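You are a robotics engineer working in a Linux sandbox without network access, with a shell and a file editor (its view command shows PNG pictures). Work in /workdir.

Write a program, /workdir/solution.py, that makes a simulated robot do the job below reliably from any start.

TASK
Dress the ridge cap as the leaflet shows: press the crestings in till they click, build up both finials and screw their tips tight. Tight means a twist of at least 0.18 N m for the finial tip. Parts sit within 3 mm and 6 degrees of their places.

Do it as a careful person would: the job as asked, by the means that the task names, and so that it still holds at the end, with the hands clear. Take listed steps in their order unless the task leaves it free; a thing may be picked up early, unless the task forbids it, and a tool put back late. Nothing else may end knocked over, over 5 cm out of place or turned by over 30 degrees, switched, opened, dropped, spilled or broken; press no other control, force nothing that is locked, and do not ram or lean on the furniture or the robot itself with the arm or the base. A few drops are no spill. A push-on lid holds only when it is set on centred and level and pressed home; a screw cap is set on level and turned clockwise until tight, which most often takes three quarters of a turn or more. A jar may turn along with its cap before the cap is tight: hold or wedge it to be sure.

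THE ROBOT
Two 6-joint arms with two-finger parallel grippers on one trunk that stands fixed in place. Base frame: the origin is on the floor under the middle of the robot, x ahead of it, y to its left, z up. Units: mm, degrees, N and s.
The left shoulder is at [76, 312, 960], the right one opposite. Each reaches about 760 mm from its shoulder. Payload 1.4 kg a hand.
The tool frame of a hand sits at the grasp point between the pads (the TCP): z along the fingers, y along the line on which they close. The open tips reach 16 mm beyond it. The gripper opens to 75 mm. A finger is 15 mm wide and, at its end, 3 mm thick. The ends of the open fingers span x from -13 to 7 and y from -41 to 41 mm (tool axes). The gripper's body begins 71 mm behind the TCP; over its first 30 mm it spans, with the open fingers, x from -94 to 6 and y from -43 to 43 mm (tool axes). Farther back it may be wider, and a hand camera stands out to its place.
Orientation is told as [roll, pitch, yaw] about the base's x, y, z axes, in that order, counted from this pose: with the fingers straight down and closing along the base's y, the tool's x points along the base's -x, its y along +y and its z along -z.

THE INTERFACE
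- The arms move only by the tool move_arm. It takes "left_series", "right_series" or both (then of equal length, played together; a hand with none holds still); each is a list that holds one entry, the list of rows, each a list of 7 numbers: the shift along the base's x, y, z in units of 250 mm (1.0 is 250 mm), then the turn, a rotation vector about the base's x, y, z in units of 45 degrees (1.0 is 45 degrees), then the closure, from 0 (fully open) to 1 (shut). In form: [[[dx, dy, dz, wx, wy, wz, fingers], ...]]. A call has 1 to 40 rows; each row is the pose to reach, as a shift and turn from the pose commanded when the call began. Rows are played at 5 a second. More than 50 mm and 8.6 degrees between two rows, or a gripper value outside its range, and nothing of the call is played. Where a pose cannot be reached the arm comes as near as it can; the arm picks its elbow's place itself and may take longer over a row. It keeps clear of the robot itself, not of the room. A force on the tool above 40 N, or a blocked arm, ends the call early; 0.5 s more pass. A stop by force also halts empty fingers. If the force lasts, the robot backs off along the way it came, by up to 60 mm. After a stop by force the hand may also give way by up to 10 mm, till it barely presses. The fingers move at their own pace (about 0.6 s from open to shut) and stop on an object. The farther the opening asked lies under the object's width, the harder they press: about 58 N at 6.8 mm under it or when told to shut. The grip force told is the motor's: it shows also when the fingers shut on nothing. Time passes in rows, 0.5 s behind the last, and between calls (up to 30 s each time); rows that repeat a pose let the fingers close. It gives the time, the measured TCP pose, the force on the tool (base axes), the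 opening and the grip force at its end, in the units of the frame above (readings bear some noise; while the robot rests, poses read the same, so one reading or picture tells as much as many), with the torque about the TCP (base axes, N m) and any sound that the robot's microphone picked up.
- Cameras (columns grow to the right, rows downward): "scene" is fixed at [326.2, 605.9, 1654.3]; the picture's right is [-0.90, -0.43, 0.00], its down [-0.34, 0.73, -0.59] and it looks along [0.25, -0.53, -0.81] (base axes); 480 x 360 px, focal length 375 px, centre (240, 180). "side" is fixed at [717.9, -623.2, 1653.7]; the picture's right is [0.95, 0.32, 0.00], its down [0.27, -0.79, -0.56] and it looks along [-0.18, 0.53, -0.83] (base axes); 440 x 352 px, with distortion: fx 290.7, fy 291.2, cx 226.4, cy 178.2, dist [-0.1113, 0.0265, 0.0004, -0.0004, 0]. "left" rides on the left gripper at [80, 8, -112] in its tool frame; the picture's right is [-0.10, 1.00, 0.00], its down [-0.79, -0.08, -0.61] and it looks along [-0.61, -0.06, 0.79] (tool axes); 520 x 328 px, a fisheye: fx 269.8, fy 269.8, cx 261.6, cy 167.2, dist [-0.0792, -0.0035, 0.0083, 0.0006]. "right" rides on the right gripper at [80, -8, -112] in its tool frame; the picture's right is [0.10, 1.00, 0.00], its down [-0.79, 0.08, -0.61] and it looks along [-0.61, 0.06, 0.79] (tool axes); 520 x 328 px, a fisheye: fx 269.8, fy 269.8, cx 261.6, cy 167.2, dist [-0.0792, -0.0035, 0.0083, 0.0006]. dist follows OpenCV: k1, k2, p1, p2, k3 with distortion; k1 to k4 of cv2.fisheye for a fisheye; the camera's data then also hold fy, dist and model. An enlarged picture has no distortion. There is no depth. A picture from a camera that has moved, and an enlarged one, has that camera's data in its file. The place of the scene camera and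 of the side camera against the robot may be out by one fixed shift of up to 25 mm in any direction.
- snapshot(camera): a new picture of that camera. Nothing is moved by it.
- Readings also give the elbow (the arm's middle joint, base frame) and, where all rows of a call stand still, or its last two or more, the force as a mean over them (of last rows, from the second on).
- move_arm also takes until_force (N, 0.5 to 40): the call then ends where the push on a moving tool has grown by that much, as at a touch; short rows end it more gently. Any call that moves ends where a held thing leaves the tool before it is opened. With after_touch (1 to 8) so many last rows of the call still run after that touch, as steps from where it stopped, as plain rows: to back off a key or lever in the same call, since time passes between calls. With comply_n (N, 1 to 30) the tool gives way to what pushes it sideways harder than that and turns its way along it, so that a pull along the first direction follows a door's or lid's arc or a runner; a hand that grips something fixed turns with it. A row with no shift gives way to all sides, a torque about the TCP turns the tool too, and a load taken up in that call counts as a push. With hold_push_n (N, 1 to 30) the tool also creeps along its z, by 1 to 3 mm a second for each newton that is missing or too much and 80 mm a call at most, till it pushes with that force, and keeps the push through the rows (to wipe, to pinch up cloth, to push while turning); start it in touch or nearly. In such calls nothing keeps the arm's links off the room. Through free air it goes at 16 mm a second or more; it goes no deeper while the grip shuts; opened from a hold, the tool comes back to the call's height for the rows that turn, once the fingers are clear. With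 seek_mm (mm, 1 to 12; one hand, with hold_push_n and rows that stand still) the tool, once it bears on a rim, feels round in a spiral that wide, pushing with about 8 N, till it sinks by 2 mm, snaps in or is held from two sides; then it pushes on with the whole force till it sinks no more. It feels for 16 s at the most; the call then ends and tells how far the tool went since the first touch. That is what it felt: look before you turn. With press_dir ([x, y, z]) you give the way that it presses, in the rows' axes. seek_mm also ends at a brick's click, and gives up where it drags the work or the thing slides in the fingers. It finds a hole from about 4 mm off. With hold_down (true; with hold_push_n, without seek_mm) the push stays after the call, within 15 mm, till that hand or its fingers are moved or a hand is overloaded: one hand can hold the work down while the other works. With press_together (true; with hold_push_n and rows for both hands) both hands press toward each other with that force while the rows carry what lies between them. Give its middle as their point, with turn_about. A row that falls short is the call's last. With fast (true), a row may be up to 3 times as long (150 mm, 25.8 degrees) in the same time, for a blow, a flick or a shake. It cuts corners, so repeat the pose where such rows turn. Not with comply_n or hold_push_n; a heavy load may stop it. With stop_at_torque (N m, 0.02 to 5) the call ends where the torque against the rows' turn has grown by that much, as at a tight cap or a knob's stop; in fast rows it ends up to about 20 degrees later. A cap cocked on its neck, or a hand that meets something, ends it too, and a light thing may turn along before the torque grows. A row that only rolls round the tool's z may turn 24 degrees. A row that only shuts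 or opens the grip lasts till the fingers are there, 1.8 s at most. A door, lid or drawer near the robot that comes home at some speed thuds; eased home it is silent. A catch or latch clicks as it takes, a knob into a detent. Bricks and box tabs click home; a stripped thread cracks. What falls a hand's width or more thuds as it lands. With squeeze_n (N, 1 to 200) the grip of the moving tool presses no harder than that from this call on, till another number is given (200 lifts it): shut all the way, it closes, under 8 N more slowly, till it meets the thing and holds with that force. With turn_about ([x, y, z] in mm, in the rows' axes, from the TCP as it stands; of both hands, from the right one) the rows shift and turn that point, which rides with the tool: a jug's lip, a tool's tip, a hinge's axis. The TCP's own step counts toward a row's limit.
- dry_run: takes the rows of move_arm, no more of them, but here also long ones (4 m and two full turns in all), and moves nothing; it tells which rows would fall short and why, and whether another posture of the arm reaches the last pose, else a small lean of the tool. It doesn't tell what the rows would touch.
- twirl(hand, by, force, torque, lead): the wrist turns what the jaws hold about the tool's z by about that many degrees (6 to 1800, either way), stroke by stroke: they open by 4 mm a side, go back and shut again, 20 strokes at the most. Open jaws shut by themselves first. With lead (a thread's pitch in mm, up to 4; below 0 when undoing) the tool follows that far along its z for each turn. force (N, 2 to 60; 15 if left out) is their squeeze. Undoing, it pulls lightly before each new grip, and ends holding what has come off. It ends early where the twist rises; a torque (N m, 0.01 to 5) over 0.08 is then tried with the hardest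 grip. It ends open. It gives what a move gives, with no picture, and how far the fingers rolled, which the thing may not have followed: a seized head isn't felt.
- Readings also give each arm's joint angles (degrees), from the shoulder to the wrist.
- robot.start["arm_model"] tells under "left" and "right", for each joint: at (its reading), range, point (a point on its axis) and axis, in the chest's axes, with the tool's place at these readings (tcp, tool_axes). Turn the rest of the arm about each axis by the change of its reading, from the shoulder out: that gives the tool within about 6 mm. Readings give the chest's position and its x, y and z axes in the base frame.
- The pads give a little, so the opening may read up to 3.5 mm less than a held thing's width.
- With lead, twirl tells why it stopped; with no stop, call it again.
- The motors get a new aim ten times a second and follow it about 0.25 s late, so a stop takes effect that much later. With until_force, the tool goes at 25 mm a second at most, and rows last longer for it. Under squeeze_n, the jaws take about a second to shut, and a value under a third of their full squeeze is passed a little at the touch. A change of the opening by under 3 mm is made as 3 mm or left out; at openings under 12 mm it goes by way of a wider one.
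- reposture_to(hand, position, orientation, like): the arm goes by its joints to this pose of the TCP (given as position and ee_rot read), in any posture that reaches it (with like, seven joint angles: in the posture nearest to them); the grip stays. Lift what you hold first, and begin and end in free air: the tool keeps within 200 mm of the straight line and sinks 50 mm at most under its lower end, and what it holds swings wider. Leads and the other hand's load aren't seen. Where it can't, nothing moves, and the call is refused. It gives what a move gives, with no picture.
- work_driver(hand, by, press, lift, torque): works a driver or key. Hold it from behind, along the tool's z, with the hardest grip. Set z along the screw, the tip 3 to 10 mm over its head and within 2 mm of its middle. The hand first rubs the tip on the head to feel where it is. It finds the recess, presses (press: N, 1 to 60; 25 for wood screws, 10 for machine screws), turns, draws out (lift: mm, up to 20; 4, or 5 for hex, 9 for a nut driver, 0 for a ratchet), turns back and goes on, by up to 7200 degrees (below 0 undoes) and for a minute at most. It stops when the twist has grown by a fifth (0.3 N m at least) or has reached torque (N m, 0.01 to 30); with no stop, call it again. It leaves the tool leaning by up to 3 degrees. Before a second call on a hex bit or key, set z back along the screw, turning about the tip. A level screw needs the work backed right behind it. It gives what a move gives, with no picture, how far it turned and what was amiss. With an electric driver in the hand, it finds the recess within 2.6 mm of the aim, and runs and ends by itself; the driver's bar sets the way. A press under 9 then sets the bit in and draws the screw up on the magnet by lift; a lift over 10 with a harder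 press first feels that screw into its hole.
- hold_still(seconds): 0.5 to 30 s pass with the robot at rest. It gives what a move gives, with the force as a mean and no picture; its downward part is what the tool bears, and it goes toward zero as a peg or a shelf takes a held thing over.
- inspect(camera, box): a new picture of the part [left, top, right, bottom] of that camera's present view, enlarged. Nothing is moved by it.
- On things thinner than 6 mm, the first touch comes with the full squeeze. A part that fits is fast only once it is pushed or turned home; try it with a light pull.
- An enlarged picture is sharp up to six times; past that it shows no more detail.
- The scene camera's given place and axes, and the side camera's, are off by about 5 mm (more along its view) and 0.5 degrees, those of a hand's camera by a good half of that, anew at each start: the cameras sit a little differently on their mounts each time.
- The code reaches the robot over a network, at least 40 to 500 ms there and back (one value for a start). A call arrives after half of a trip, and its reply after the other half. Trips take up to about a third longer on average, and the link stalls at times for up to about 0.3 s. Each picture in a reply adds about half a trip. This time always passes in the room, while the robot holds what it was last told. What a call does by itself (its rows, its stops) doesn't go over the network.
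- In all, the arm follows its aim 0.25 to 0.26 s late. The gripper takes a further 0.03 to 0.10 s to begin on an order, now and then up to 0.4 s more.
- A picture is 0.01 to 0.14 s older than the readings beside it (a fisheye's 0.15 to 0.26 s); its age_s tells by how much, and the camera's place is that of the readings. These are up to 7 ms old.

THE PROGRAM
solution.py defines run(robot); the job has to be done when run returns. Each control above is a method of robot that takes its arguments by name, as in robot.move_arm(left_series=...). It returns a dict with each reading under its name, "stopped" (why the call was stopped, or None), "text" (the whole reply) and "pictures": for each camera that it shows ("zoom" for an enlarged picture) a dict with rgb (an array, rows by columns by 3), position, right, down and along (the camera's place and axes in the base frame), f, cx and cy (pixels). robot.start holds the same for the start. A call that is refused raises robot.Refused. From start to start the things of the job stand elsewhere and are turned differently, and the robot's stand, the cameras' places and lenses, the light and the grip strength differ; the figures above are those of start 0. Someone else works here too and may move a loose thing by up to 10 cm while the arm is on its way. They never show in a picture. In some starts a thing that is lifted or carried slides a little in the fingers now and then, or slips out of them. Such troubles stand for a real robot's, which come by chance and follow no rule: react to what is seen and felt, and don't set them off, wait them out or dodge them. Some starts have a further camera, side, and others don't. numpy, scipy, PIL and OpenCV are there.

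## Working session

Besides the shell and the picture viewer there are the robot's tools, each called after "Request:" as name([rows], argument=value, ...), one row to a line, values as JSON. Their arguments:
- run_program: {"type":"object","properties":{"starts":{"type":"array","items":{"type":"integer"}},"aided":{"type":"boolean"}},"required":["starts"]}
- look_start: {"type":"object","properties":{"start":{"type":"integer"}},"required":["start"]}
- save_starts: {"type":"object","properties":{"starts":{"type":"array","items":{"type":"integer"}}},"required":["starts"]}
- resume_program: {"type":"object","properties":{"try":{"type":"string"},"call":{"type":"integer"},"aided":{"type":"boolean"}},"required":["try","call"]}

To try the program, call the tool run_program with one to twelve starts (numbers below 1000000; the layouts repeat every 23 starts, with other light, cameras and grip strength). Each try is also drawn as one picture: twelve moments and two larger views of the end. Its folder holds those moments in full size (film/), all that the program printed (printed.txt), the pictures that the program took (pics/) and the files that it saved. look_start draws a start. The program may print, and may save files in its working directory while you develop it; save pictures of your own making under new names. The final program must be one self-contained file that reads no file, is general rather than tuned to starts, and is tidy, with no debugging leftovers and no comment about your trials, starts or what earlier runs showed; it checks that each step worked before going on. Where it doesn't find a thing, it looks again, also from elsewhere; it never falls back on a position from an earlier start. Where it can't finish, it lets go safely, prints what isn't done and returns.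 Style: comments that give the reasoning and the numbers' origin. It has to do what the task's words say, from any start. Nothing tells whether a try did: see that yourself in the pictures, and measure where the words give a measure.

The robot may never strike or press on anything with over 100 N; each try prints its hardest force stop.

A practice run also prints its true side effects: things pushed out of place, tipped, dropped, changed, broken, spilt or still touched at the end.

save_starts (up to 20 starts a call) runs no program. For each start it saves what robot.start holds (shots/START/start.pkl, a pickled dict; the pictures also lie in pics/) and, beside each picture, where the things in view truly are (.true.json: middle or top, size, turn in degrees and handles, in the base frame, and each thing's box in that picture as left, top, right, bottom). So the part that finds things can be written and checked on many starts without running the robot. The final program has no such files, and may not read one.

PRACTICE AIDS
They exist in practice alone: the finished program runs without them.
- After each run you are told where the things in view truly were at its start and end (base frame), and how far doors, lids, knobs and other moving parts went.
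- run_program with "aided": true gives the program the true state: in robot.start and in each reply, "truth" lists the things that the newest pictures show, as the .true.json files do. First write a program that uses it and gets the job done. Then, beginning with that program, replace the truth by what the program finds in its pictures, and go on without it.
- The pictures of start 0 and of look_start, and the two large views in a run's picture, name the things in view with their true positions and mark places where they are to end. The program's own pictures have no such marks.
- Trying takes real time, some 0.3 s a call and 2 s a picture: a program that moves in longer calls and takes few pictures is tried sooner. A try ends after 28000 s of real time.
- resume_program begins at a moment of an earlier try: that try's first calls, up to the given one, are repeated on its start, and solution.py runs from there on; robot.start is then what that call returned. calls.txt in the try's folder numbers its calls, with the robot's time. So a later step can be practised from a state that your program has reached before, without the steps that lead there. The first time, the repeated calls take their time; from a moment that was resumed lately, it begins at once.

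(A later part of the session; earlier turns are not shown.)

```bash
cd /workdir && cat src/60_eyes.py src/65_room.py src/70_survey.py
```

```text
# ---------------------------------------------------------------- seeing

def twist_rates(T):
    """Turns a small motion in the frame T into one about the camera's origin, in its axes."""
    R = T[:3, :3]
    return np.block([[R, np.radians(np.cross(T[:3, 3], R.T)).T], [np.zeros((3, 3)), R]])


def pixel_rates(view, outline):
    """How the outline's pixels move with a small motion in the camera's frame: points x 2 x 6."""
    shifts = np.stack([view.pixels(outline.points + 0.01 * e) - outline.at for e in np.eye(3)], -1) / 0.01
    return np.concatenate([shifts, np.radians(np.cross(outline.points[:, None], shifts))], -1)


class Look:
    """The pictures that one hand takes from one pose, and what follows from them."""

    def __init__(self, arm, things):
        self.arm, self.belief, self.things = arm, arm.belief, things
        arm.rest()
        self.wide = View(arm.robot.snapshot(camera=arm.name)["pictures"][arm.name])
        self.views = [self.wide]
        arm.note_pose(self.wide.told_pose @ inverse(arm.told_mount), arm.q)
        self.torques = arm.weight_torques(arm.q)
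        # Any move takes up the joints' play anew, and a long one changes all of their wander.
        kept = np.exp(-0.15 * (arm.unseen > 0.05) - arm.unseen.max() / 25)
        self.belief.fade(arm.wander, WANDER, kept)
        self.belief.fade(arm.sway, SWAY, np.full(3, kept.min()))
        arm.unseen = np.zeros(6)
        self.quality, self.seen = {}, {}

    def camera(self, mean=None):
        mean = self.belief.mean if mean is None else mean
        tool = self.arm.true_chain(self.arm.q, mean, self.torques)[0]
        return tool @ self.arm.told_mount @ nudge(mean[self.arm.mount])

    def layout(self, mean):
        """For each thing and finger: its shape, its pose in the camera's frame, and how that
        pose moves with the belief. Also the solids of the hand that screen them."""
        arm = self.arm
        tool, points, axes = arm.true_chain(arm.q, mean, self.torques)
        hand = inverse(arm.told_mount @ nudge(mean[arm.mount]))
        room = hand @ inverse(tool)
        on_hand = np.zeros((6, len(mean)))
        on_hand[:, arm.mount] = -np.eye(6)
        axes = axes @ room[:3, :3].T
        joints = -np.vstack([np.radians(np.cross(apply(room, points), axes)).T, axes.T])
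        in_room = on_hand.copy()
        for slot, factor in ((arm.offset, 1), (arm.wander, 1), (arm.sag, self.torques), (arm.play, arm.way)):
            in_room[:, slot] = joints * factor
        in_room[:3, arm.base] = in_room[:3, arm.sway] = -room[:3, :3]

        items = {}
        for thing in self.things:
            if thing.holder in (None, arm):
                frame, rates = (hand, on_hand.copy()) if thing.holder else (room, in_room.copy())
                T = frame @ thing.at(mean)
                for mover in filter(None, (thing, thing.fitted_to)):
                    M = frame @ mover.at(mean)
                    rates[:, mover.slot] = twist_rates(M @ pose(R=turn(-mean[mover.slot[3:]])))
                items[thing] = thing.shape, T, rates
        screens = {"palm": (PALM, hand)}
        for side in (1, -1):
            T = hand @ pose((0, side * arm.width / 2, 0))
            items[side], screens[side] = (FINGERS[side], T, on_hand), (FINGER_SCREENS[side], T)
        screens.update({key: item[:2] for key, item in items.items() if key not in screens})
        return items, screens

    def outlines(self, views, targets, mean, most=300):
        items, screens = self.layout(mean)
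        for view in views:
            for target in targets:
                shape, T, rates = items[target]
                if view.shows(apply(T, shape.corners), -60).any():
                    others = [solid for key, solid in screens.items() if key != target]
                    outline = contour(view, shape, T, others, most)
                    if len(outline.at) >= 8:
                        yield view, target, outline, rates

    def enlarge(self, point, half):
        """Takes an enlarged picture of what lies within half mm of a point of the room."""
        point = apply(inverse(self.camera()), point)
        size = self.wide.size
        reach = np.clip(half * self.wide.focal[0] / np.linalg.norm(point), 44, size[1] / 2 - 1)
        middle = np.clip(self.wide.pixels(point), reach, size - reach)
        box = np.r_[middle - reach, middle + reach].astype(int).tolist()
        self.views.append(View(self.arm.robot.inspect(camera=self.arm.name, box=box)["pictures"]["zoom"]))
        return self.views[-1]

    def search(self, view, targets, draws=3000, finest=1, boldness=1.0):
        """Searches all that the belief allows for the best match of the outlines with the edges.

        It breeds from the best of many random draws, on ever finer edge maps. Returns the belief's
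        mean for the best match, and its score.
        """
        mean = self.belief.mean
        found = list(self.outlines([view], targets, mean, 100))
        if not found:
            return mean, 0.0
        thin = slice(None, None, 1 + sum(len(outline.at) for _, _, outline, _ in found) // 250)
        at, normals, sign = (np.concatenate([getattr(outline, field) for _, _, outline, _ in found])[thin]
                             for field in ("at", "normals", "sign"))
        root = np.linalg.cholesky(self.belief.cov) * boldness
        moves = np.concatenate([pixel_rates(view, outline) @ (rates @ root)
                                for _, _, outline, rates in found])[thin]
        # Only the few mixes of unknowns that move the outlines most are searched.
        U, spread, mixes = np.linalg.svd(moves.reshape(2 * len(at), -1), full_matrices=False)
        moves, mixes = (U[:, :7] * spread[:7]).T.astype(np.float32), mixes[:7]
        spread = spread[:7] / np.sqrt(len(at))
        way = np.round(np.arctan2(normals[:, 1], normals[:, 0]) / (np.pi / 8)).astype(int)
        layer = np.where(sign == 0, 16 + way % 8, (way + 8 * (sign > 0)) % 16)

        random = np.random.default_rng(0)
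        crowd = random.normal(size=(draws, len(spread)))
        shrink = max(finest, 2 ** int(np.log2(max(np.linalg.norm(spread) / 6, 1))))
        while shrink >= finest:
            maps = view.edge_maps(shrink)
            for _ in range(4):
                P = ((crowd.astype(np.float32) @ moves).reshape(len(crowd), -1, 2) + at + 0.5) / shrink
                P = np.clip(P.astype(np.int32), 0, np.array(maps.shape[:0:-1]) - 1)
                score = maps[layer, P[..., 1], P[..., 0]].mean(1) - 0.004 * (crowd ** 2).sum(1)
                best = crowd[np.argsort(-score)[:max(draws // 100, 15)]]
                scatter = 0.5 / np.hypot(spread / (1.5 * shrink), 2)
                young = np.repeat(best, 12, 0)
                crowd = np.vstack([best, young + random.normal(size=young.shape) * scatter])
            shrink //= 2
        return mean + root @ (best[0] @ mixes), score.max()

    def refine(self, views, targets, mean, reaches=(6, 4, 3, 2)):
        """Draws the outlines onto the nearest edges, sought within ever fewer pixels.

        Returns the new mean and covariance. self.quality then tells for each target which share
        of its outline lies on an edge, and self.seen how many points that was judged by.
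        """
        prior = np.linalg.inv(self.belief.cov)
        for reach in reaches:
            H, pull = prior.copy(), prior @ (self.belief.mean - mean)
            hits, self.seen = dict.fromkeys(targets, 0.0), dict.fromkeys(targets, 0.0)
            for view, target, outline, rates in self.outlines(views, targets, mean):
                # The shapes are right to about 0.15 mm and the edges to about half a pixel.
                grain = max(0.55, 0.15 * view.focal[0] / np.linalg.norm(outline.points, axis=1).mean())
                offset, strength = view.edge_offsets(outline.at, outline.normals, outline.sign,
                                                     round(reach * grain / 0.55))
                sigma = grain * max(1, reach / 2)
                weight = np.clip((strength - 0.5) / 3, 0, 1) / (1 + (offset / sigma) ** 2) ** 2
                # Neighbouring points share their errors, so a long outline counts for few of them.
                weight *= min(0.5, 30 / len(offset)) / sigma ** 2
                J = (pixel_rates(view, outline) * outline.normals[..., None]).sum(1)
                H += rates.T @ (J.T * weight @ J) @ rates
                pull += rates.T @ (J.T @ (weight * offset))
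                worth = np.where(outline.rim, 1, 0.4)
                hits[target] += worth @ ((np.abs(offset) < 2 * grain) & (strength > 1))
                self.seen[target] += worth.sum()
            cov = np.linalg.inv(H)
            mean = mean + cov @ pull
        self.quality = {target: hits[target] / max(self.seen[target], 1) for target in targets}
        return mean, (cov + cov.T) / 2

    def accept(self, views, targets, mean, reaches=(6, 4, 3, 2)):
        self.belief.mean, self.belief.cov = self.refine(views, targets, mean, reaches)

    def on_level(self, pixels, height):
        """The points at that height over the table which pixels of the wide picture show."""
        camera = self.camera()
        rays = self.wide.rays(pixels) @ camera[:3, :3].T
        return camera[:3, 3] + rays * (TABLE + height - camera[2, 3]) / np.minimum(rays[..., 2:], -0.05)

    def masks(self):
        """Which pixels of the wide picture are white, which dark, and which show the work area
        with nothing known in front of it."""
        pixels = np.stack(np.meshgrid(*[np.arange(n) for n in self.wide.size]), -1)
        points = self.on_level(pixels, 0)
        free = (points[..., 0] > 400) & (points[..., 0] < 950) & (np.abs(points[..., 1]) < 680)
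        points = apply(inverse(self.camera()), points)
        free &= self.wide.shows(points)
        screened = hidden(points[::2, ::2].reshape(-1, 3), self.layout(self.belief.mean)[1].values())
        screened = screened.reshape(free[::2, ::2].shape).astype(np.uint8)
        free &= cv2.resize(cv2.dilate(screened, np.ones((5, 5))), self.wide.size) == 0
        rgb = cv2.GaussianBlur(self.wide.rgb, (0, 0), 0.7).astype(float)
        # Most of the work area is bare mat. The parts are about twice or half as bright.
        mat = np.median(rgb[free], 0) if free.any() else np.full(3, 128)
        white = rgb.min(2) > 1.42 * mat.min()
        return white, rgb.max(2) < 0.62 * mat.max(), free

# ---------------------------------------------------------------- room to move

def planes_around(points):
    return np.unique(ConvexHull(points).equations.round(4), axis=0)


def gap_to(planes, points):
    """How near the points come to a convex solid; below zero they reach into it."""
    return (points @ planes[:, :3].T + planes[:, 3]).max(1).min(initial=1000)


CLOUDS = {kind: shape.cloud() for kind, shape in SHAPES.items()}
# A cresting's share of its rack, and the cleats that hold the ridge.
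RACK = Shape([block((-40, 40, -18, 18, -RACK_TOP), (-40, 40, -18, 18, -1))]).cloud()
CLEATS = Shape([block((-80, 80, -75, 75, 0), (-80, 80, -75, 75, 8)),
                block((-252, 252, -32, 32, 0), (-252, 252, -32, 32, 6))]).cloud(8)

# The gripper's body as the robot's description gives it, the wider part behind it, and the stalk
# of the camera. The camera itself is taken for a ball; on the table it stops 16 mm up.
BODY = [np.array(list(product(*spans))) for spans in (
    ((-94, 6), (-43, 43), (-101, -71)), ((-94, 6), (-62, 62), (-240, -101)), ((0, 70), (-16, 16), (-122, -102)))]
BODY_PLANES = [planes_around(corners) for corners in BODY]
CAMERA_RADIUS = 17.0
FINGER_PLANES = [planes_around(FINGERS[1].corners[4 * a:4 * b]) for a, b in ((0, 3), (2, 4), (3, 7))]


def bounds_of(shape):
    """The planes of an upright twelve-sided prism round a shape."""
    normals = np.array([turn((0, 0, a))[0] for a in range(0, 360, 30)] + [UP, -UP])
    return np.c_[normals, -(shape.corners @ normals.T).max(0)]


BOUNDS = {kind: bounds_of(shape) for kind, shape in SHAPES.items()}


def gaps(arm, T, width, cloud):
    """How near the fingers, and the rest of the hand, come to a cloud of points.

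    The table counts for the rest of the hand only, since the fingertips are set to it on purpose.
    """
    camera = arm.told_mount[:3, 3]
    points = apply(inverse(T), cloud[np.square(cloud - T[:3, 3]).sum(1) < 260 ** 2])
    folded = points[np.square(points).sum(1) < 130 ** 2]
    folded[:, 1] = np.abs(folded[:, 1]) - width / 2
    to_camera = min(np.linalg.norm(points - camera, axis=1).min(initial=1000), apply(T, camera)[2] - TABLE)
    return (min(gap_to(planes, folded) for planes in FINGER_PLANES),
            min(to_camera - CAMERA_RADIUS, *(gap_to(planes, points) for planes in BODY_PLANES)))


def drawn_in(arm, T):
    """The pose, moved toward the shoulder as far as it takes to keep the elbow bent."""
    inward = unit((arm.points[0] - T[:3, 3]) * (1, 1, 0))
    for shift in range(0, 200, 10):
        q, miss = arm.joints_for(pose(shift * inward) @ T)
        if miss < 1 and q[2] > 28:
            return pose(shift * inward) @ T
    return T


def route(arm, goal, cloud):
    """Poses to the goal: up, across at the least height that is clear, and down."""
    start = arm.tool()
    for height in np.arange(min(start[2, 3], goal[2, 3]), 1080, 15):
        A, B = (T if T[2, 3] >= height else drawn_in(arm, raised(T, height - T[2, 3])) for T in (start, goal))
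        n = 2 + int(max(np.linalg.norm(B[:3, 3] - A[:3, 3]), 3 * np.linalg.norm(turn_of(B @ inverse(A)))) / 15)
        if all(clear_by(arm, between(A, B, share), cloud) > 18 for share in np.linspace(0, 1, n)[1:-1]):
            break
    return [A, B, goal]


def clear_by(arm, T, cloud):
    """The least gap round the hand and what it holds."""
    lowest = apply(T, FINGERS[1].corners)[:, 2].min()
    least = min(gaps(arm, T, arm.width if arm.held else OPEN, cloud))
    if arm.held:
        load = T @ arm.held.at()
        lowest = min(lowest, apply(load, arm.held.shape.corners)[:, 2].min())
        least = min(least, gap_to(BOUNDS[arm.held.kind], apply(inverse(load), cloud)))
    return min(least, lowest - TABLE)

# ---------------------------------------------------------------- finding the things

# Places of the tool (x, y to the arm's side, z, lean, bearing to the arm's side) from which its
# camera overlooks its half of the table. All are well above the rods and the leaflet.
LOOKOUTS = [(470, 150, 1010, 22, 0), (385, 160, 1000, 15, 0), (385, 400, 1000, 15, 0),
            (530, 400, 1000, 27, 0), (500, 300, 1010, 25, -25), (480, 500, 1000, 25, 30)]
PARKED = (330, 480, 1020, 30, 25)
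SURE = 0.55          # this share of an outline on edges proves a thing; wrong shapes reach 0.4


def beside(arm, x, y, z, lean, bearing):
    return pose((x, arm.side * y, z), hand_axes(lean, arm.side * bearing))


class Trouble(Exception):
    """A step can't be done as things stand."""


class Bench:
    """The arms, and the things on the table as far as they have been found."""

    def __init__(self, robot):
        self.belief = Belief()
        self.arms = [Arm(robot, name, self.belief) for name in ("left", "right")]
        self.ridge = Thing(self.belief)
        self.spare = [Thing(self.belief) for _ in range(2 * len(HEIGHT) + 1)]
        self.things, self.racks = [], []

    def cloud(self, *left_out):
        """Points on all that the hands have to keep clear of."""
        return np.vstack([apply(self.ridge.at(), CLEATS)]
                         + [apply(self.ridge.at() @ T, RACK) for T in self.racks]
                         + [apply(thing.at(), CLOUDS[thing.kind]) for thing in self.things
                            if not thing.holder and thing not in left_out])

    def travel(self, arm, goal, width=None):
        arm.go(*route(arm, goal, self.cloud()), width=width)

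    def look(self, arm, *spots):
        """Fits the arm and the known things to a wide picture, and then to enlarged ones of the
        spots (a point of the room, and how many mm round it)."""
        look = Look(arm, self.things)
        for thing in self.things:
            if not thing.fitted_to:
                self.belief.loosen(thing.slot, thing.doubts(0.25, 0.05, 0.03, 0.1))
        # Nothing is taken for settled, or an early misfit would never be shaken off.
        self.belief.loosen(arm.offset, [0.05, 0.05, 0.05, 0.1, 0.1, 0.1])
        self.belief.loosen(arm.base, 0.3)
        targets = [thing for thing in self.things if thing.holder is None]
        look.accept([look.wide], targets, look.search(look.wide, targets)[0])
        for thing in targets:
            if thing.loose and look.seen[thing] > 25 and look.quality[thing] < 0.45:
                self.seek_nearby(look, thing)
        if arm.held:
            self.belief.loosen(arm.held.slot, arm.held.doubts(0.5, 0.5, 1, 0.5))
            look.accept([look.wide], [arm.held], look.search(look.wide, [arm.held], boldness=2)[0])
            targets.append(arm.held)
        if spots:
            look.accept([look.enlarge(*spot) for spot in spots], targets, self.belief.mean)
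        return look

    def seek_nearby(self, look, thing):
        """Follows a part that has been nudged, as crestings are with their rack."""
        before = self.belief.mean.copy(), self.belief.cov.copy(), thing.guess
        quality, seen = look.quality, look.seen
        thing.put(upright(thing.at()), 10, 0.5, 0.2, 6)
        look.accept([look.wide], [thing], look.search(look.wide, [thing])[0])
        if look.quality[thing] > max(SURE, quality[thing] + 0.2):
            quality[thing] = look.quality[thing]
        else:
            self.belief.mean, self.belief.cov, thing.guess = before
        look.quality, look.seen = quality, seen

    def calibrate(self, arm):
        """Finds from the open fingers how the camera sits on the hand."""
        look = Look(arm, [])
        mean = look.search(look.wide, [1, -1])[0]
        look.accept([look.wide], [1, -1], mean)
        for side in (1, -1):
            look.enlarge(apply(arm.tool(), (0, side * arm.width / 2, -5)), 35)
        look.accept(look.views, [1, -1], self.belief.mean)
        return min(look.quality.values()) > 0.5

    def find_ridge(self, arm):
        """Looks for a white bar of the ridge's size, and proves it by the ridge's outline."""
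        look = Look(arm, self.things)
        white, _, free = look.masks()
        cell = 5
        grid = np.stack(np.meshgrid(np.arange(400, 950, cell), np.arange(-500, 500, cell), TABLE + 30), -1)[:, :, 0]
        at = look.wide.pixels(apply(inverse(look.camera()), grid)).astype(np.float32)
        plan = cv2.remap(((white - 0.4) * free).astype(np.float32), at[..., 0], at[..., 1], cv2.INTER_LINEAR)
        around = np.stack(np.meshgrid(*[np.arange(-40, 41) * cell] * 2, 0), -1)[:, :, 0]
        guesses = []
        for yaw in range(0, 180, 6):
            beyond = (np.abs(apply(standing(0, 0, 0, -yaw), around)[..., :2]) - (152, 48)).max(-1)
            inside, outside = beyond < 0, (beyond > 10) & (beyond < 35)
            match = cv2.filter2D(plan, -1, inside / inside.sum() - outside / outside.sum(),
                                 borderType=cv2.BORDER_CONSTANT)
            guesses.append((match.max(), *grid.reshape(-1, 3)[match.argmax(), :2], yaw))
        ridge, results = self.ridge, []
        ridge.kind = "ridge"
        look.things = [ridge]
        for _, x, y, yaw in sorted(guesses)[-4:]:
            ridge.put(standing(x, y, TABLE, yaw), 20, 0.1, 0.05, 5)
            mean = look.refine([look.wide], [ridge], look.search(look.wide, [ridge], 20000)[0],
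                               (10, 8, 6, 4, 3, 2))[0]
            results.append((look.quality[ridge], len(results), ridge.guess, mean))
        quality, _, guess, mean = max(results)
        if quality > 0.45:
            ridge.put(guess, 20, 0.1, 0.05, 5)
            look.accept([look.wide], [ridge], mean, (3, 2))
            self.things.append(ridge)
        return quality > 0.45

    def identify(self, look, pixel):
        """Tries every part's shape on an enlarged picture of a spot, and keeps one that fits."""
        view = look.enlarge(look.on_level(pixel, 25), 65)
        thing, trials = self.spare[-1], []
        look.things = self.things + [thing]

        def suppose(kind, yaw):
            thing.kind = kind
            foot = RACK_TOP if kind in CRESTINGS else 0
            R = turn((0, 0, yaw))
            x, y, _ = look.on_level(pixel, foot + 0.4 * HEIGHT[kind]) - R @ thing.shape.middle
            thing.put(pose((x, y, TABLE + foot), R), 9, 1, 0.2, 10)

        for kind in HEIGHT:
            for yaw in range(0, 360 if kind == "hood" else 180 if kind in CRESTINGS else 1, 30):
                suppose(kind, yaw)
                trials.append((look.search(view, [thing], 800, finest=4)[1], kind, yaw))
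        results = []
        for _, kind, yaw in sorted(trials)[-4:]:
            suppose(kind, yaw)
            mean = look.refine([view], [thing], look.search(view, [thing], finest=2)[0], (8, 6, 4, 3, 2))[0]
            results.append((look.quality[thing] * (look.seen[thing] > 40), kind, yaw, len(results), mean))
        quality, kind, yaw, _, mean = max(results)
        look.things = self.things
        if quality < SURE:
            return None
        suppose(kind, yaw)
        self.things.append(self.spare.pop())
        look.accept([view], [thing], mean, (3, 2))
        # There are two of each kind, so a third, or one on the same spot, was known before.
        twins = [other for other in self.things if other.kind == kind and other is not thing]
        apart = {other: np.linalg.norm(other.at()[:3, 3] - thing.at()[:3, 3])
                 for other in twins if other.loose}
        if apart and (len(twins) > 1 or min(apart.values()) < 25):
            self.forget(min(apart, key=apart.get))
        elif len(twins) > 1:
            self.forget(thing)
        return thing

    def forget(self, thing):
        self.things.remove(thing)
        self.spare.append(thing)

    def discover(self, look):
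        """Identifies the white and the dark spots of the wide picture that nothing explains."""
        white, dark, free = look.masks()
        spots = ((white | dark) & free).astype(np.uint8)
        eye = look.camera()[:3, 3]
        # The leaflet is one large patch once its print is bridged.
        count, labels, stats, middles = cv2.connectedComponentsWithStats(
            cv2.morphologyEx(spots, cv2.MORPH_CLOSE, np.ones((3, 3))))
        scale = np.linalg.norm(look.on_level(middles[1:], 25) - eye, axis=1) / look.wide.focal[0]
        area = np.r_[0, stats[1:, cv2.CC_STAT_AREA] * scale ** 2]
        spots &= ((area > 200) & (area < 12000))[labels]
        for _ in range(16):
            depth = cv2.distanceTransform(spots, cv2.DIST_L2, 3)
            if depth.max() < 2.5:
                break
            pixel = np.array(np.unravel_index(depth.argmax(), depth.shape)[::-1], float)
            scale = np.linalg.norm(look.on_level(pixel, 25) - eye) / look.wide.focal[0]
            patch = np.argwhere(spots & (labels == labels.flat[depth.argmax()]))[:, ::-1]
            for _ in range(3):
                near = patch[np.linalg.norm(patch - pixel, axis=1) * scale < 45]
                pixel = near.mean(0)
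            if len(near) * scale ** 2 > 200 and scale < 2.2 and self.identify(look, pixel):
                spots &= look.masks()[2]
                near = near[np.linalg.norm(near - pixel, axis=1) * scale < 10]
            spots[near[:, 1], near[:, 0]] = 0

    def missing(self):
        return [kind for kind in HEIGHT if sum(thing.kind == kind for thing in self.things) < 2]

    def survey(self):
        for arm in self.arms:
            arm.sync()
            for k, lookout in enumerate(LOOKOUTS):
                if k >= 4:
                    break
                arm.go(beside(arm, *lookout), step=40, width=OPEN)
                if k == 0:
                    self.calibrate(arm)
                if self.ridge not in self.things and not self.find_ridge(arm):
                    continue
                self.discover(self.look(arm))
            arm.go(beside(arm, *PARKED), step=40)
        self.racks = [inverse(self.ridge.at()) @ thing.at() for thing in self.things if thing.kind in CRESTINGS]
```

```bash
cd /workdir && cat src/75_plans.py src/80_skills.py tools/hooks.py tools/x7.py L
```

```text
# ---------------------------------------------------------------- choosing how to hold a part

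PAD = np.array([1.0, 0.0, 9.0])      # the middle of the fingertips' pads, in the tool's frame

# How high on the part the pads' middle is set, how wide the part is there, and by how much the
# fingers open beyond that. The fingertips' corners lie about 9 mm below the pads' middle, and so
# just clear the table, the hood's slope, the lily's curls and the clover's lower leaves.
Grip = namedtuple("Grip", "height width spare")
GRIPS = dict(lily=Grip(59.5, 21.8, 12), clover=Grip(55, 22, 10), ring=Grip(26, 37, 12),
             hood=Grip(52, 33.6, 16), washer=Grip(10, 34.2, 16), pedestal=Grip(37, 27.4, 16),
             globe=Grip(23, 48.2, 14), collar=Grip(10.5, 34.2, 16), tip=Grip(12.5, 28.2, 16))
LETTING_GO = 5.0     # mm by which the fingers open to let a part go

Plan = namedtuple("Plan", "cost arm part take put")


def place_of(kind, end):
    """Where the leaflet puts a part on the ridge, toward one end (1 or -1)."""
    if kind in CRESTINGS:
        return standing(end * (CRESTINGS.index(kind) + 0.5) * SLOT_PITCH, 0, RIDGE_TOP)
    below = FINIAL[:FINIAL.index(kind)]
    return standing(end * ROD_X, 0, PLATE_TOP + sum(HEIGHT[other] for other in below), 90 - 90 * end)


def entry_of(kind):
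    """How high a part is over its place when its lower end comes to the slot or the rod."""
    return TENON if kind in CRESTINGS else ROD_TOP - place_of(kind, 1)[2, 3]


def holding(kind, lean, bearing):
    """The tool's pose in the frame of the part that it holds."""
    R = hand_axes(lean, bearing)
    return pose(GRIPS[kind].height * UP - R @ PAD, R)


def shortfall(value, least, ample):
    """0 for an ample value, rising to 1 at the least that will do, and endless below that."""
    return np.inf if value < least else (max(ample - value, 0) / (ample - least)) ** 2


def strain(arm, T):
    """How awkward a pose is. With the elbow bent by under 50 degrees the arm trembles as it moves."""
    q, miss = arm.joints_for(T, arm.zero)
    if miss > 0.5:
        return np.inf
    return (shortfall(arm.room_in_joints(np.r_[q[:2], 90, q[3:]]), 3, 15) + 2 * shortfall(q[2], 10, 62)
            + 0.05 * ((q[4] - 90) / 30) ** 2)


def stances(arm, kind, T, lean, width, rise, cloud):
    """The cost of each bearing, in the part's frame, from which the hand can hold the part at T
    and rise with it."""
    costs = {}
    outward = heading(T[:3, 3] - arm.points[0]) - heading(T[:3, 0])
    for bearing in (-90, 90) if kind in CRESTINGS else range(0, 360, 10):
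        if abs(wrap(bearing - outward)) < 80:
            tool = T @ holding(kind, lean, bearing)
            cost = strain(arm, tool) + strain(arm, raised(tool, rise))
            if cost < np.inf:
                fingers, body = gaps(arm, tool, width, cloud)
                costs[bearing] = cost + shortfall(fingers, 0, 8) + 2 * shortfall(body, 3, 18)
    return {bearing: cost for bearing, cost in costs.items() if cost < np.inf}


def plans(arm, part, goal, rise, cloud):
    """Ways to take a part and bring it to its goal with the same lean of the hand.

    Only the hood has a front, so only it must be held from the same side at both ends.
    """
    kind, grip = part.kind, GRIPS[part.kind]
    for lean in np.arange(30, 70, 2.5):
        takes = stances(arm, kind, upright(part.at()), lean, grip.width + grip.spare, 15, cloud)
        puts = takes and stances(arm, kind, goal, lean, grip.width + LETTING_GO, rise, cloud)
        for a, b in product(takes, puts):
            if a == b or kind != "hood":
                yield Plan(takes[a] + puts[b] + 0.01 * lean, arm, part,
                           holding(kind, lean, a), holding(kind, lean, b))

# ---------------------------------------------------------------- handling a part

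class Fitter(Bench):
    """Takes the parts and fits them."""

    def choose(self, kind, end):
        """The best way to fill a place, by the arm and with the part on its side if that works."""
        goal = self.ridge.at() @ place_of(kind, end)
        side = np.sign(goal[1, 3] - self.ridge.at()[1, 3])
        parts = [thing for thing in self.things if thing.kind == kind and thing.loose]
        if not parts:
            raise Trouble(f"no {kind} is to be seen")
        part = max(parts, key=lambda part: side * part.at()[1, 3])
        found = []
        for arm in sorted(self.arms, key=lambda arm: -side * arm.side):
            found += plans(arm, part, goal, entry_of(kind) + 6, self.cloud(part))
            if found and min(plan.cost for plan in found) < 1.5:
                break
        if not found:
            raise Trouble(f"the {kind} can't be reached")
        return min(found, key=lambda plan: plan.cost)

    def take(self, plan):
        arm, part, grip = plan.arm, plan.part, GRIPS[plan.part.kind]

        def stance(rise=0):
            return raised(upright(part.at()) @ plan.take, rise)

        # The fingertips stay 15 mm over the part till it has been seen to be still there.
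        self.travel(arm, stance(HEIGHT[part.kind] - grip.height + 24), grip.width + grip.spare)
        self.belief.loosen(part.slot, part.doubts(2, 0.5, 0.3, 2))
        if self.look(arm, part.spot()).quality[part] < 0.4:
            raise Trouble(f"the {part.kind} isn't where it was")
        arm.go(stance(6), step=8)
        for rise in (5, 0):
            self.look(arm, part.spot())
            arm.settle(stance(rise), PAD, (1.5, 1.5, 1.0, 1.5, 1.5, 1.5))
        arm.grip(0)
        # A round or two-faced part counts as turned the way in which it will be set down.
        part.put(inverse(arm.tool()) @ part.at() @ plan.take @ inverse(plan.put), 1, 1, 1, 1, holder=arm)
        arm.held = part
        arm.go(raised(arm.tool(), 45), step=8, free=False, push=0.5 * UP)
        self.check_grip(arm)
        self.look(arm, part.spot(15))

    def check_grip(self, arm):
        if abs(arm.width - GRIPS[arm.held.kind].width) > 5:
            raise Trouble(f"the {arm.held.kind} isn't in the hand")

    def over(self, arm, place, height):
        """The hand's pose with its part at that height over a place on the ridge."""
        return raised(self.ridge.at() @ place, height) @ inverse(arm.held.at())

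    def height(self, arm, place):
        return (arm.held.in_room() - self.ridge.at() @ place)[2, 3]

    def line_up(self, arm, place, height, tolerance, half=35):
        """Looks and corrects till a picture shows the part's lower end over its place."""
        part = arm.held
        lower_end = (0, 0, part.shape.corners[:, 2].min())
        for _ in range(8):
            self.look(arm, (apply(part.in_room(), lower_end), half))
            self.check_grip(arm)
            goal, point = self.over(arm, place, height), apply(part.at(), lower_end)
            if np.abs(arm.off_by(goal, point, tolerance)[0]).max() < 1:
                return
            arm.settle(goal, point, 0.8 * np.array(tolerance), tries=4)

    def enter(self, arm, place):
        """Brings the tenon into its slot, or the bore onto its rod."""
        part, entry = arm.held, entry_of(arm.held.kind)
        self.travel(arm, self.over(arm, place, entry + 18))
        self.check_grip(arm)
        self.look(arm, part.spot(20))
        for _ in range(5):
            arm.go(self.over(arm, place, entry + 7), step=5)
            self.line_up(arm, place, entry + 6, (1.1, 1.1, 3.5, 1.5, 1.5, 1.5))
            arm.go(self.over(arm, place, entry - 10), step=3, free=False)
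            # The arm is so soft that the least rubbing stops it, so it may need a light push.
            for force in (1.5, 3) if part.kind in CRESTINGS else (1, 2):
                if self.height(arm, place) > entry - 7:
                    arm.follow([arm.joints_for(self.over(arm, place, entry - 10))[0]], free=False, push=-force * UP)
            if self.height(arm, place) < entry - 6:
                return
        raise Trouble(f"the {part.kind} won't go in")

    def press(self, arm, place):
        """Presses a cresting straight down, harder each time, till it clicks.

        The aims that make a straight push lie 10 mm ahead of the hand for each newton, so it takes
        long rows to build it up. A push along a plain line would go sideways and tip the ridge.
        """
        arm.follow(arm.line([self.over(arm, place, 2)], 3), free=False, push=-3 * UP)
        seated = arm.q
        for force in (22, 28, 34, 39, 39):
            aims = [seated + arm.yield_under(-f * UP, seated) for f in (6, 6, force, force, 0, 0)]
            arm.send(aims, [1] * len(aims), fast=True)
            if "snap" in arm.sounds or "click" in arm.sounds:
                return
        raise Trouble(f"the {arm.held.kind} doesn't click")

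    def lower(self, arm, place):
        """Slides a part down its rod till it rests."""
        if arm.held.kind == "hood":
            # Its flat end passes the ridge's end with 1 mm to spare, so it has to be square to it.
            above = RIDGE_TOP - PLATE_TOP + 8
            arm.go(self.over(arm, place, above), step=8, free=False)
            self.line_up(arm, place, above, (2, 2, 5, 1, 1, 0.7), 70)
        arm.go(self.over(arm, place, 0), step=8, free=False)
        if self.height(arm, place) > 2:
            arm.follow([arm.joints_for(self.over(arm, place, 0))[0]], free=False, push=-1.5 * UP)

    def let_go(self, arm, place):
        part, grip = arm.held, GRIPS[arm.held.kind]
        arm.rest()
        arm.grip(grip.width + (LETTING_GO if part.kind in CRESTINGS else grip.spare))
        arm.held = None
        part.put(place, 0.4, 0.5, 0.3, 0.5, fitted_to=self.ridge)
        T = arm.tool()
        arm.go(pose(-35 * T[:3, 2]) @ T, pose(-60 * T[:3, 2] + 10 * UP) @ T, step=8)

    def fit(self, kind, end):
        plan, place = self.choose(kind, end), place_of(kind, end)
        arm, part = plan.arm, plan.part
        self.take(plan)
        self.enter(arm, place)
        if kind in CRESTINGS:
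            self.press(arm, place)
        else:
            self.lower(arm, place)
        self.let_go(arm, place)
        self.look(arm, part.spot(20))
        self.travel(arm, beside(arm, *PARKED))

# ---- development hooks
import pickle, time, os, traceback, copy
np.set_printoptions(precision=2, suppress=True, linewidth=200)
DEV = dict(n=0, t0=time.time(), truth=[], looks=[], moves=[], t=0)
_lf = open('log.txt', 'w')
def log(*a):
    print('[%d %.0fs]' % (DEV['n'], time.time() - DEV['t0']), *a, file=_lf, flush=True)
class Proxy:
    def __init__(s, r): s._r = r; s.start = r.start; s.Refused = r.Refused; DEV['truth0'] = r.start.get('truth')
    def __getattr__(s, name):
        f = getattr(s._r, name)
        def g(**k):
            r = f(**k); DEV['n'] += 1
            if r.get('truth'): DEV['truth'] = r['truth']
            for p in r.get('pictures', {}).values(): p['n'] = DEV['n']
            if name not in ('snapshot', 'inspect'):
                extra = {a: b for a, b in r.items() if not a.startswith(('left_', 'right_', 'chest', 'left joints', 'right joints')) and a not in ('t', 'text', 'stopped', 'pictures', 'truth', 'stops so far')}
                if extra: log('EXTRA', extra)
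            return r
        return g
_vi = View.__init__
def _v(self, p): _vi(self, p); self.n = p.get('n', 0); self.pic = {k: v for k, v in p.items() if k != 'rgb'}
View.__init__ = _v
def nm(t): return t.kind if isinstance(t, Thing) else 'f%d' % t
def overlay(look, view, targets, tag=''):
    im = view.rgb[..., ::-1].copy(); k = 2 if view.fisheye is not None else 1
    im = cv2.resize(im, None, fx=k, fy=k, interpolation=cv2.INTER_CUBIC)
    for v, t, o, _ in look.outlines([view], targets, look.belief.mean):
        off, st = view.edge_offsets(o.at, o.normals, o.sign, 3)
        for p, a, b in zip(o.at, off, st):
            cv2.circle(im, tuple(np.round(((p + .5) * k - .5) * 8).astype(int)), 8, (0, 200, 0) if abs(a) < 1.5 and b > 1 else (0, 0, 255), -1, cv2.LINE_AA, 3)
    cv2.imwrite('o%04d%s.jpg' % (view.n, tag), im)
_acc = Look.accept
def _a(self, views, targets, mean, *a, **k):
    arm = self.arm
    rec = dict(arm=arm.name, q=arm.q, way=arm.way, width=arm.width, mean0=self.belief.mean.copy(), mean1=mean.copy(), views=[(v.n, v.pic) for v in views],
               things=[(t.kind, t.slot, t.guess if not t.fitted_to else t.fitted_to.at() @ t.guess, t.holder and t.holder.name, t in targets) for t in self.things], told_mount=arm.told_mount, sig0=np.sqrt(np.diag(self.belief.cov)))
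    before = arm.tool(); r = _acc(self, views, targets, mean, *a, **k); after = arm.tool()
    rec.update(mean=self.belief.mean.copy(), tool=after, quality={nm(t): self.quality[t] for t in targets}); DEV['looks'].append(rec)
    log('  fit', arm.name[0], [v.n for v in views], 'd', after[:3, 3] - before[:3, 3], turn_of(after @ inverse(before)),
        ' '.join('%s:%.2f/%d' % (nm(t), self.quality[t], self.seen[t]) for t in targets if self.seen[t]))
    for v in views: overlay(self, v, targets)
    return r
Look.accept = _a
def truth_of(t, truth=None):
    T = t.at() if t.holder is None else t.holder.tool() @ t.at(); best = None
    for d in truth or DEV['truth']:
        if t.kind in d['name']:
            lo, hi = t.shape.corners.min(0), t.shape.corners.max(0)
            if t.kind in CRESTINGS: lo[2] = -TENON
            e = apply(T, (lo + hi) / 2) - d['centre']
            if best is None or np.linalg.norm(e) < np.linalg.norm(best[0]): best = e, d
    return best
def report(b, truth=None):
    for t in b.things:
        T = t.at(); r = truth_of(t, truth)
        log('   ', t.kind, T[:3, 3], 'yaw %.1f' % heading(T[:3, 0]), '' if r is None or np.linalg.norm(r[0]) > 60 else ('err', r[0], r[1]['yaw']))
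    for a in b.arms:
        m = b.belief.mean; log(a.name, 'off', m[a.offset], 'sag', m[a.sag], 'play', m[a.play], 'base', m[a.base], 'mount', m[a.mount], 'lead', a.lead, a.droop)
def dump(b=None):
    pickle.dump(DEV['looks'], open('looks.pkl', 'wb'))
def save(b, tag):
    rs = [a.robot for a in b.arms]; rp = [a.reply for a in b.arms]
    for a in b.arms: a.robot = None; a.reply = {k: v for k, v in a.reply.items() if k != 'pictures'}
    d = dict(belief=(b.belief.mean, b.belief.cov), racks=b.racks, n=DEV['n'],
             arms=[{k: v for k, v in vars(a).items() if k not in ('belief', 'robot', 'held')} for a in b.arms],
             things=[(t.slot[0], {k: v for k, v in vars(t).items() if k not in ('belief', 'holder', 'fitted_to')}, t.holder and t.holder.name or (t.fitted_to and 'ridge')) for t in b.things])
    pickle.dump(d, open('ck_%s.pkl' % tag, 'wb')); log('CHECKPOINT', tag, DEV['n'])
    for a, r, p in zip(b.arms, rs, rp): a.robot, a.reply = r, p
def restore(robot, d, start):
    keep = robot.start; robot.start = start; b = Fitter(robot); robot.start = keep
    b.belief.mean, b.belief.cov = d['belief']; b.racks = d['racks']; DEV['n'] = d['n']
    for a, v in zip(b.arms, d['arms']): vars(a).update(v)
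    pool = {t.slot[0]: t for t in [b.ridge] + b.spare}
    for s, v, h in d['things']:
        t = pool.pop(s); vars(t).update(v); b.things.append(t)
        if h == 'ridge': t.fitted_to = b.ridge
        for a in b.arms:
            if a.name == h: t.holder, a.held = a, t
    b.spare = list(pool.values())
    return b
def resume(robot, run, tag):
    d = pickle.load(open('/workdir/runs/%s/ck_%s.pkl' % (run, tag), 'rb'))
    st = pickle.load(open('/workdir/runs/%s/start.pkl' % run, 'rb')); pickle.dump(st, open('start.pkl', 'wb')); return restore(Proxy(robot), d, st)
def begin(robot):
    pickle.dump(dict(robot.start), open('start.pkl', 'wb')); return Bench(Proxy(robot))
def begin(robot):
    pickle.dump(dict(robot.start), open('start.pkl', 'wb')); return Fitter(Proxy(robot))
_set = Arm.settle
def _s(self, goal, point, tol, *a, **k):
    n = DEV['n']; m0 = self.off_by(goal, point, np.ones(6))[0]; r = _set(self, goal, point, tol, *a, **k)
    log('  settle', m0, '->', self.off_by(goal, point, np.ones(6))[0], 'tries', DEV['n'] - n, 'J3 %.0f' % self.q[2]); return r
Arm.settle = _s
def state(a, goal=None, tag=''):
    T = a.tool(); s = ''
    if a.held and goal is not None:
        E = inverse(goal) @ T @ a.held.at(); s = 'part %s %s' % (E[:3, 3], turn_of(E))
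    log(tag, 'tool', T[:3, 3], s, 'F', a.reply[a.name + '_contact_force'], 'w', a.width, a.squeeze, 'lag', a.aim - a.q)
def trace(cls, name, after=None, before=None):
    f = getattr(cls, name)
    def g(self, *a, **k):
        if before: before(self, *a, **k)
        r = f(self, *a, **k)
        if after: after(self, r, *a, **k)
        return r
    setattr(cls, name, g)
def tru(t):
    r = truth_of(t)
    return '' if r is None or np.linalg.norm(r[0]) > 40 else 'TRUE %s yaw %s tilt %s z %s err %s' % (r[1]['centre'], r[1]['yaw'], r[1].get('tilt'), r[1].get('foot_top_z'), r[0])
def pstate(b, arm, place, tag):
    E = inverse(b.ridge.at() @ place) @ arm.held.in_room()
    log(tag, arm.held.kind, 'off', E[:3, 3], turn_of(E), 'F', arm.reply[arm.name + '_contact_force'], 'w', arm.width, 'J3 %.0f' % arm.q[2], tru(arm.held))
trace(Fitter, 'choose', lambda b, p, kind, end: log('PLAN', kind, end, p.arm.name, '%.2f' % p.cost, 'lean %.1f' % angle_between(p.take[:3, 2], -UP), p.part.at()[:3, 3], 'bearings %.0f %.0f' % (heading((p.part.at() @ p.take)[:3, 2]), heading((b.ridge.at() @ place_of(kind, end) @ p.put)[:3, 2]))))
trace(Fitter, 'take', lambda b, r, p: log('TAKEN w', p.arm.width, 'in-hand off', (p.put @ p.part.at())[:3, 3], turn_of(p.put @ p.part.at()), tru(p.part)))
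trace(Fitter, 'line_up', lambda b, r, arm, place, *a, **k: pstate(b, arm, place, 'LINED'))
for _n in ('enter', 'press', 'lower'): trace(Fitter, _n, lambda b, r, arm, place, _n=_n: pstate(b, arm, place, _n.upper()))
def _fitted(b, r, kind, end):
    t = [t for t in b.things if t.kind == kind and t.fitted_to and np.sign(t.guess[0, 3]) == end][0]
    log('FITTED', kind, end, b.belief.mean[t.slot], tru(t)); save(b, '%s%d' % (kind, end))
trace(Fitter, 'fit', _fitted)

_snd = Arm.send
def _sn(self, aims, closures, **o):
    q0, a0 = self.q.copy(), self.aim.copy(); r = _snd(self, aims, closures, **o)
    import sys; f = sys._getframe(1); L = f.f_locals
    DEV['moves'].append(dict(n=DEV['n'], arm=self.name, by=f.f_code.co_name, q0=q0, a0=a0, aims=np.array(aims), q=self.q.copy(), done=r, held=self.held and self.held.kind, free=L.get('free'), path=np.array(L['path']) if 'path' in L else None,
        tq=self.weight_torques(self.q), unit=self.yield_under(UP, self.q), F=self.reply[self.name + '_contact_force'], M=self.reply[self.name + '_ft_torque'], t=self.reply['t'], w=self.width))
    return r
Arm.send = _sn
def dump(b=None):
    pickle.dump(DEV['looks'], open('looks.pkl', 'wb')); pickle.dump(DEV['moves'], open('moves.pkl', 'wb'))
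def go_on(b, kinds=CRESTINGS + FINIAL[:-1]):
    for kind in kinds:
        for end in (1, -1):
            if not any(t.kind == kind and t.fitted_to and np.sign(t.guess[0, 3]) == end for t in b.things): b.fit(kind, end)
def run(robot):
  try: go_on(resume(robot, '026_start0', 'lily-1'))
  except Trouble as e: log('TROUBLE', e)
  finally: dump()
#!/bin/sh
# short log of a run
cd /workdir; for d in runs/$1*; do echo "== $d"; grep -v "  fit\|  settle\|CHECKP" $d/log.txt | sed 's/TRUE.*yaw/T yaw/; s/  */ /g' | cut -c1-${W:-200} | tail -${2:-1000}; cat $d/printed.txt; done
```

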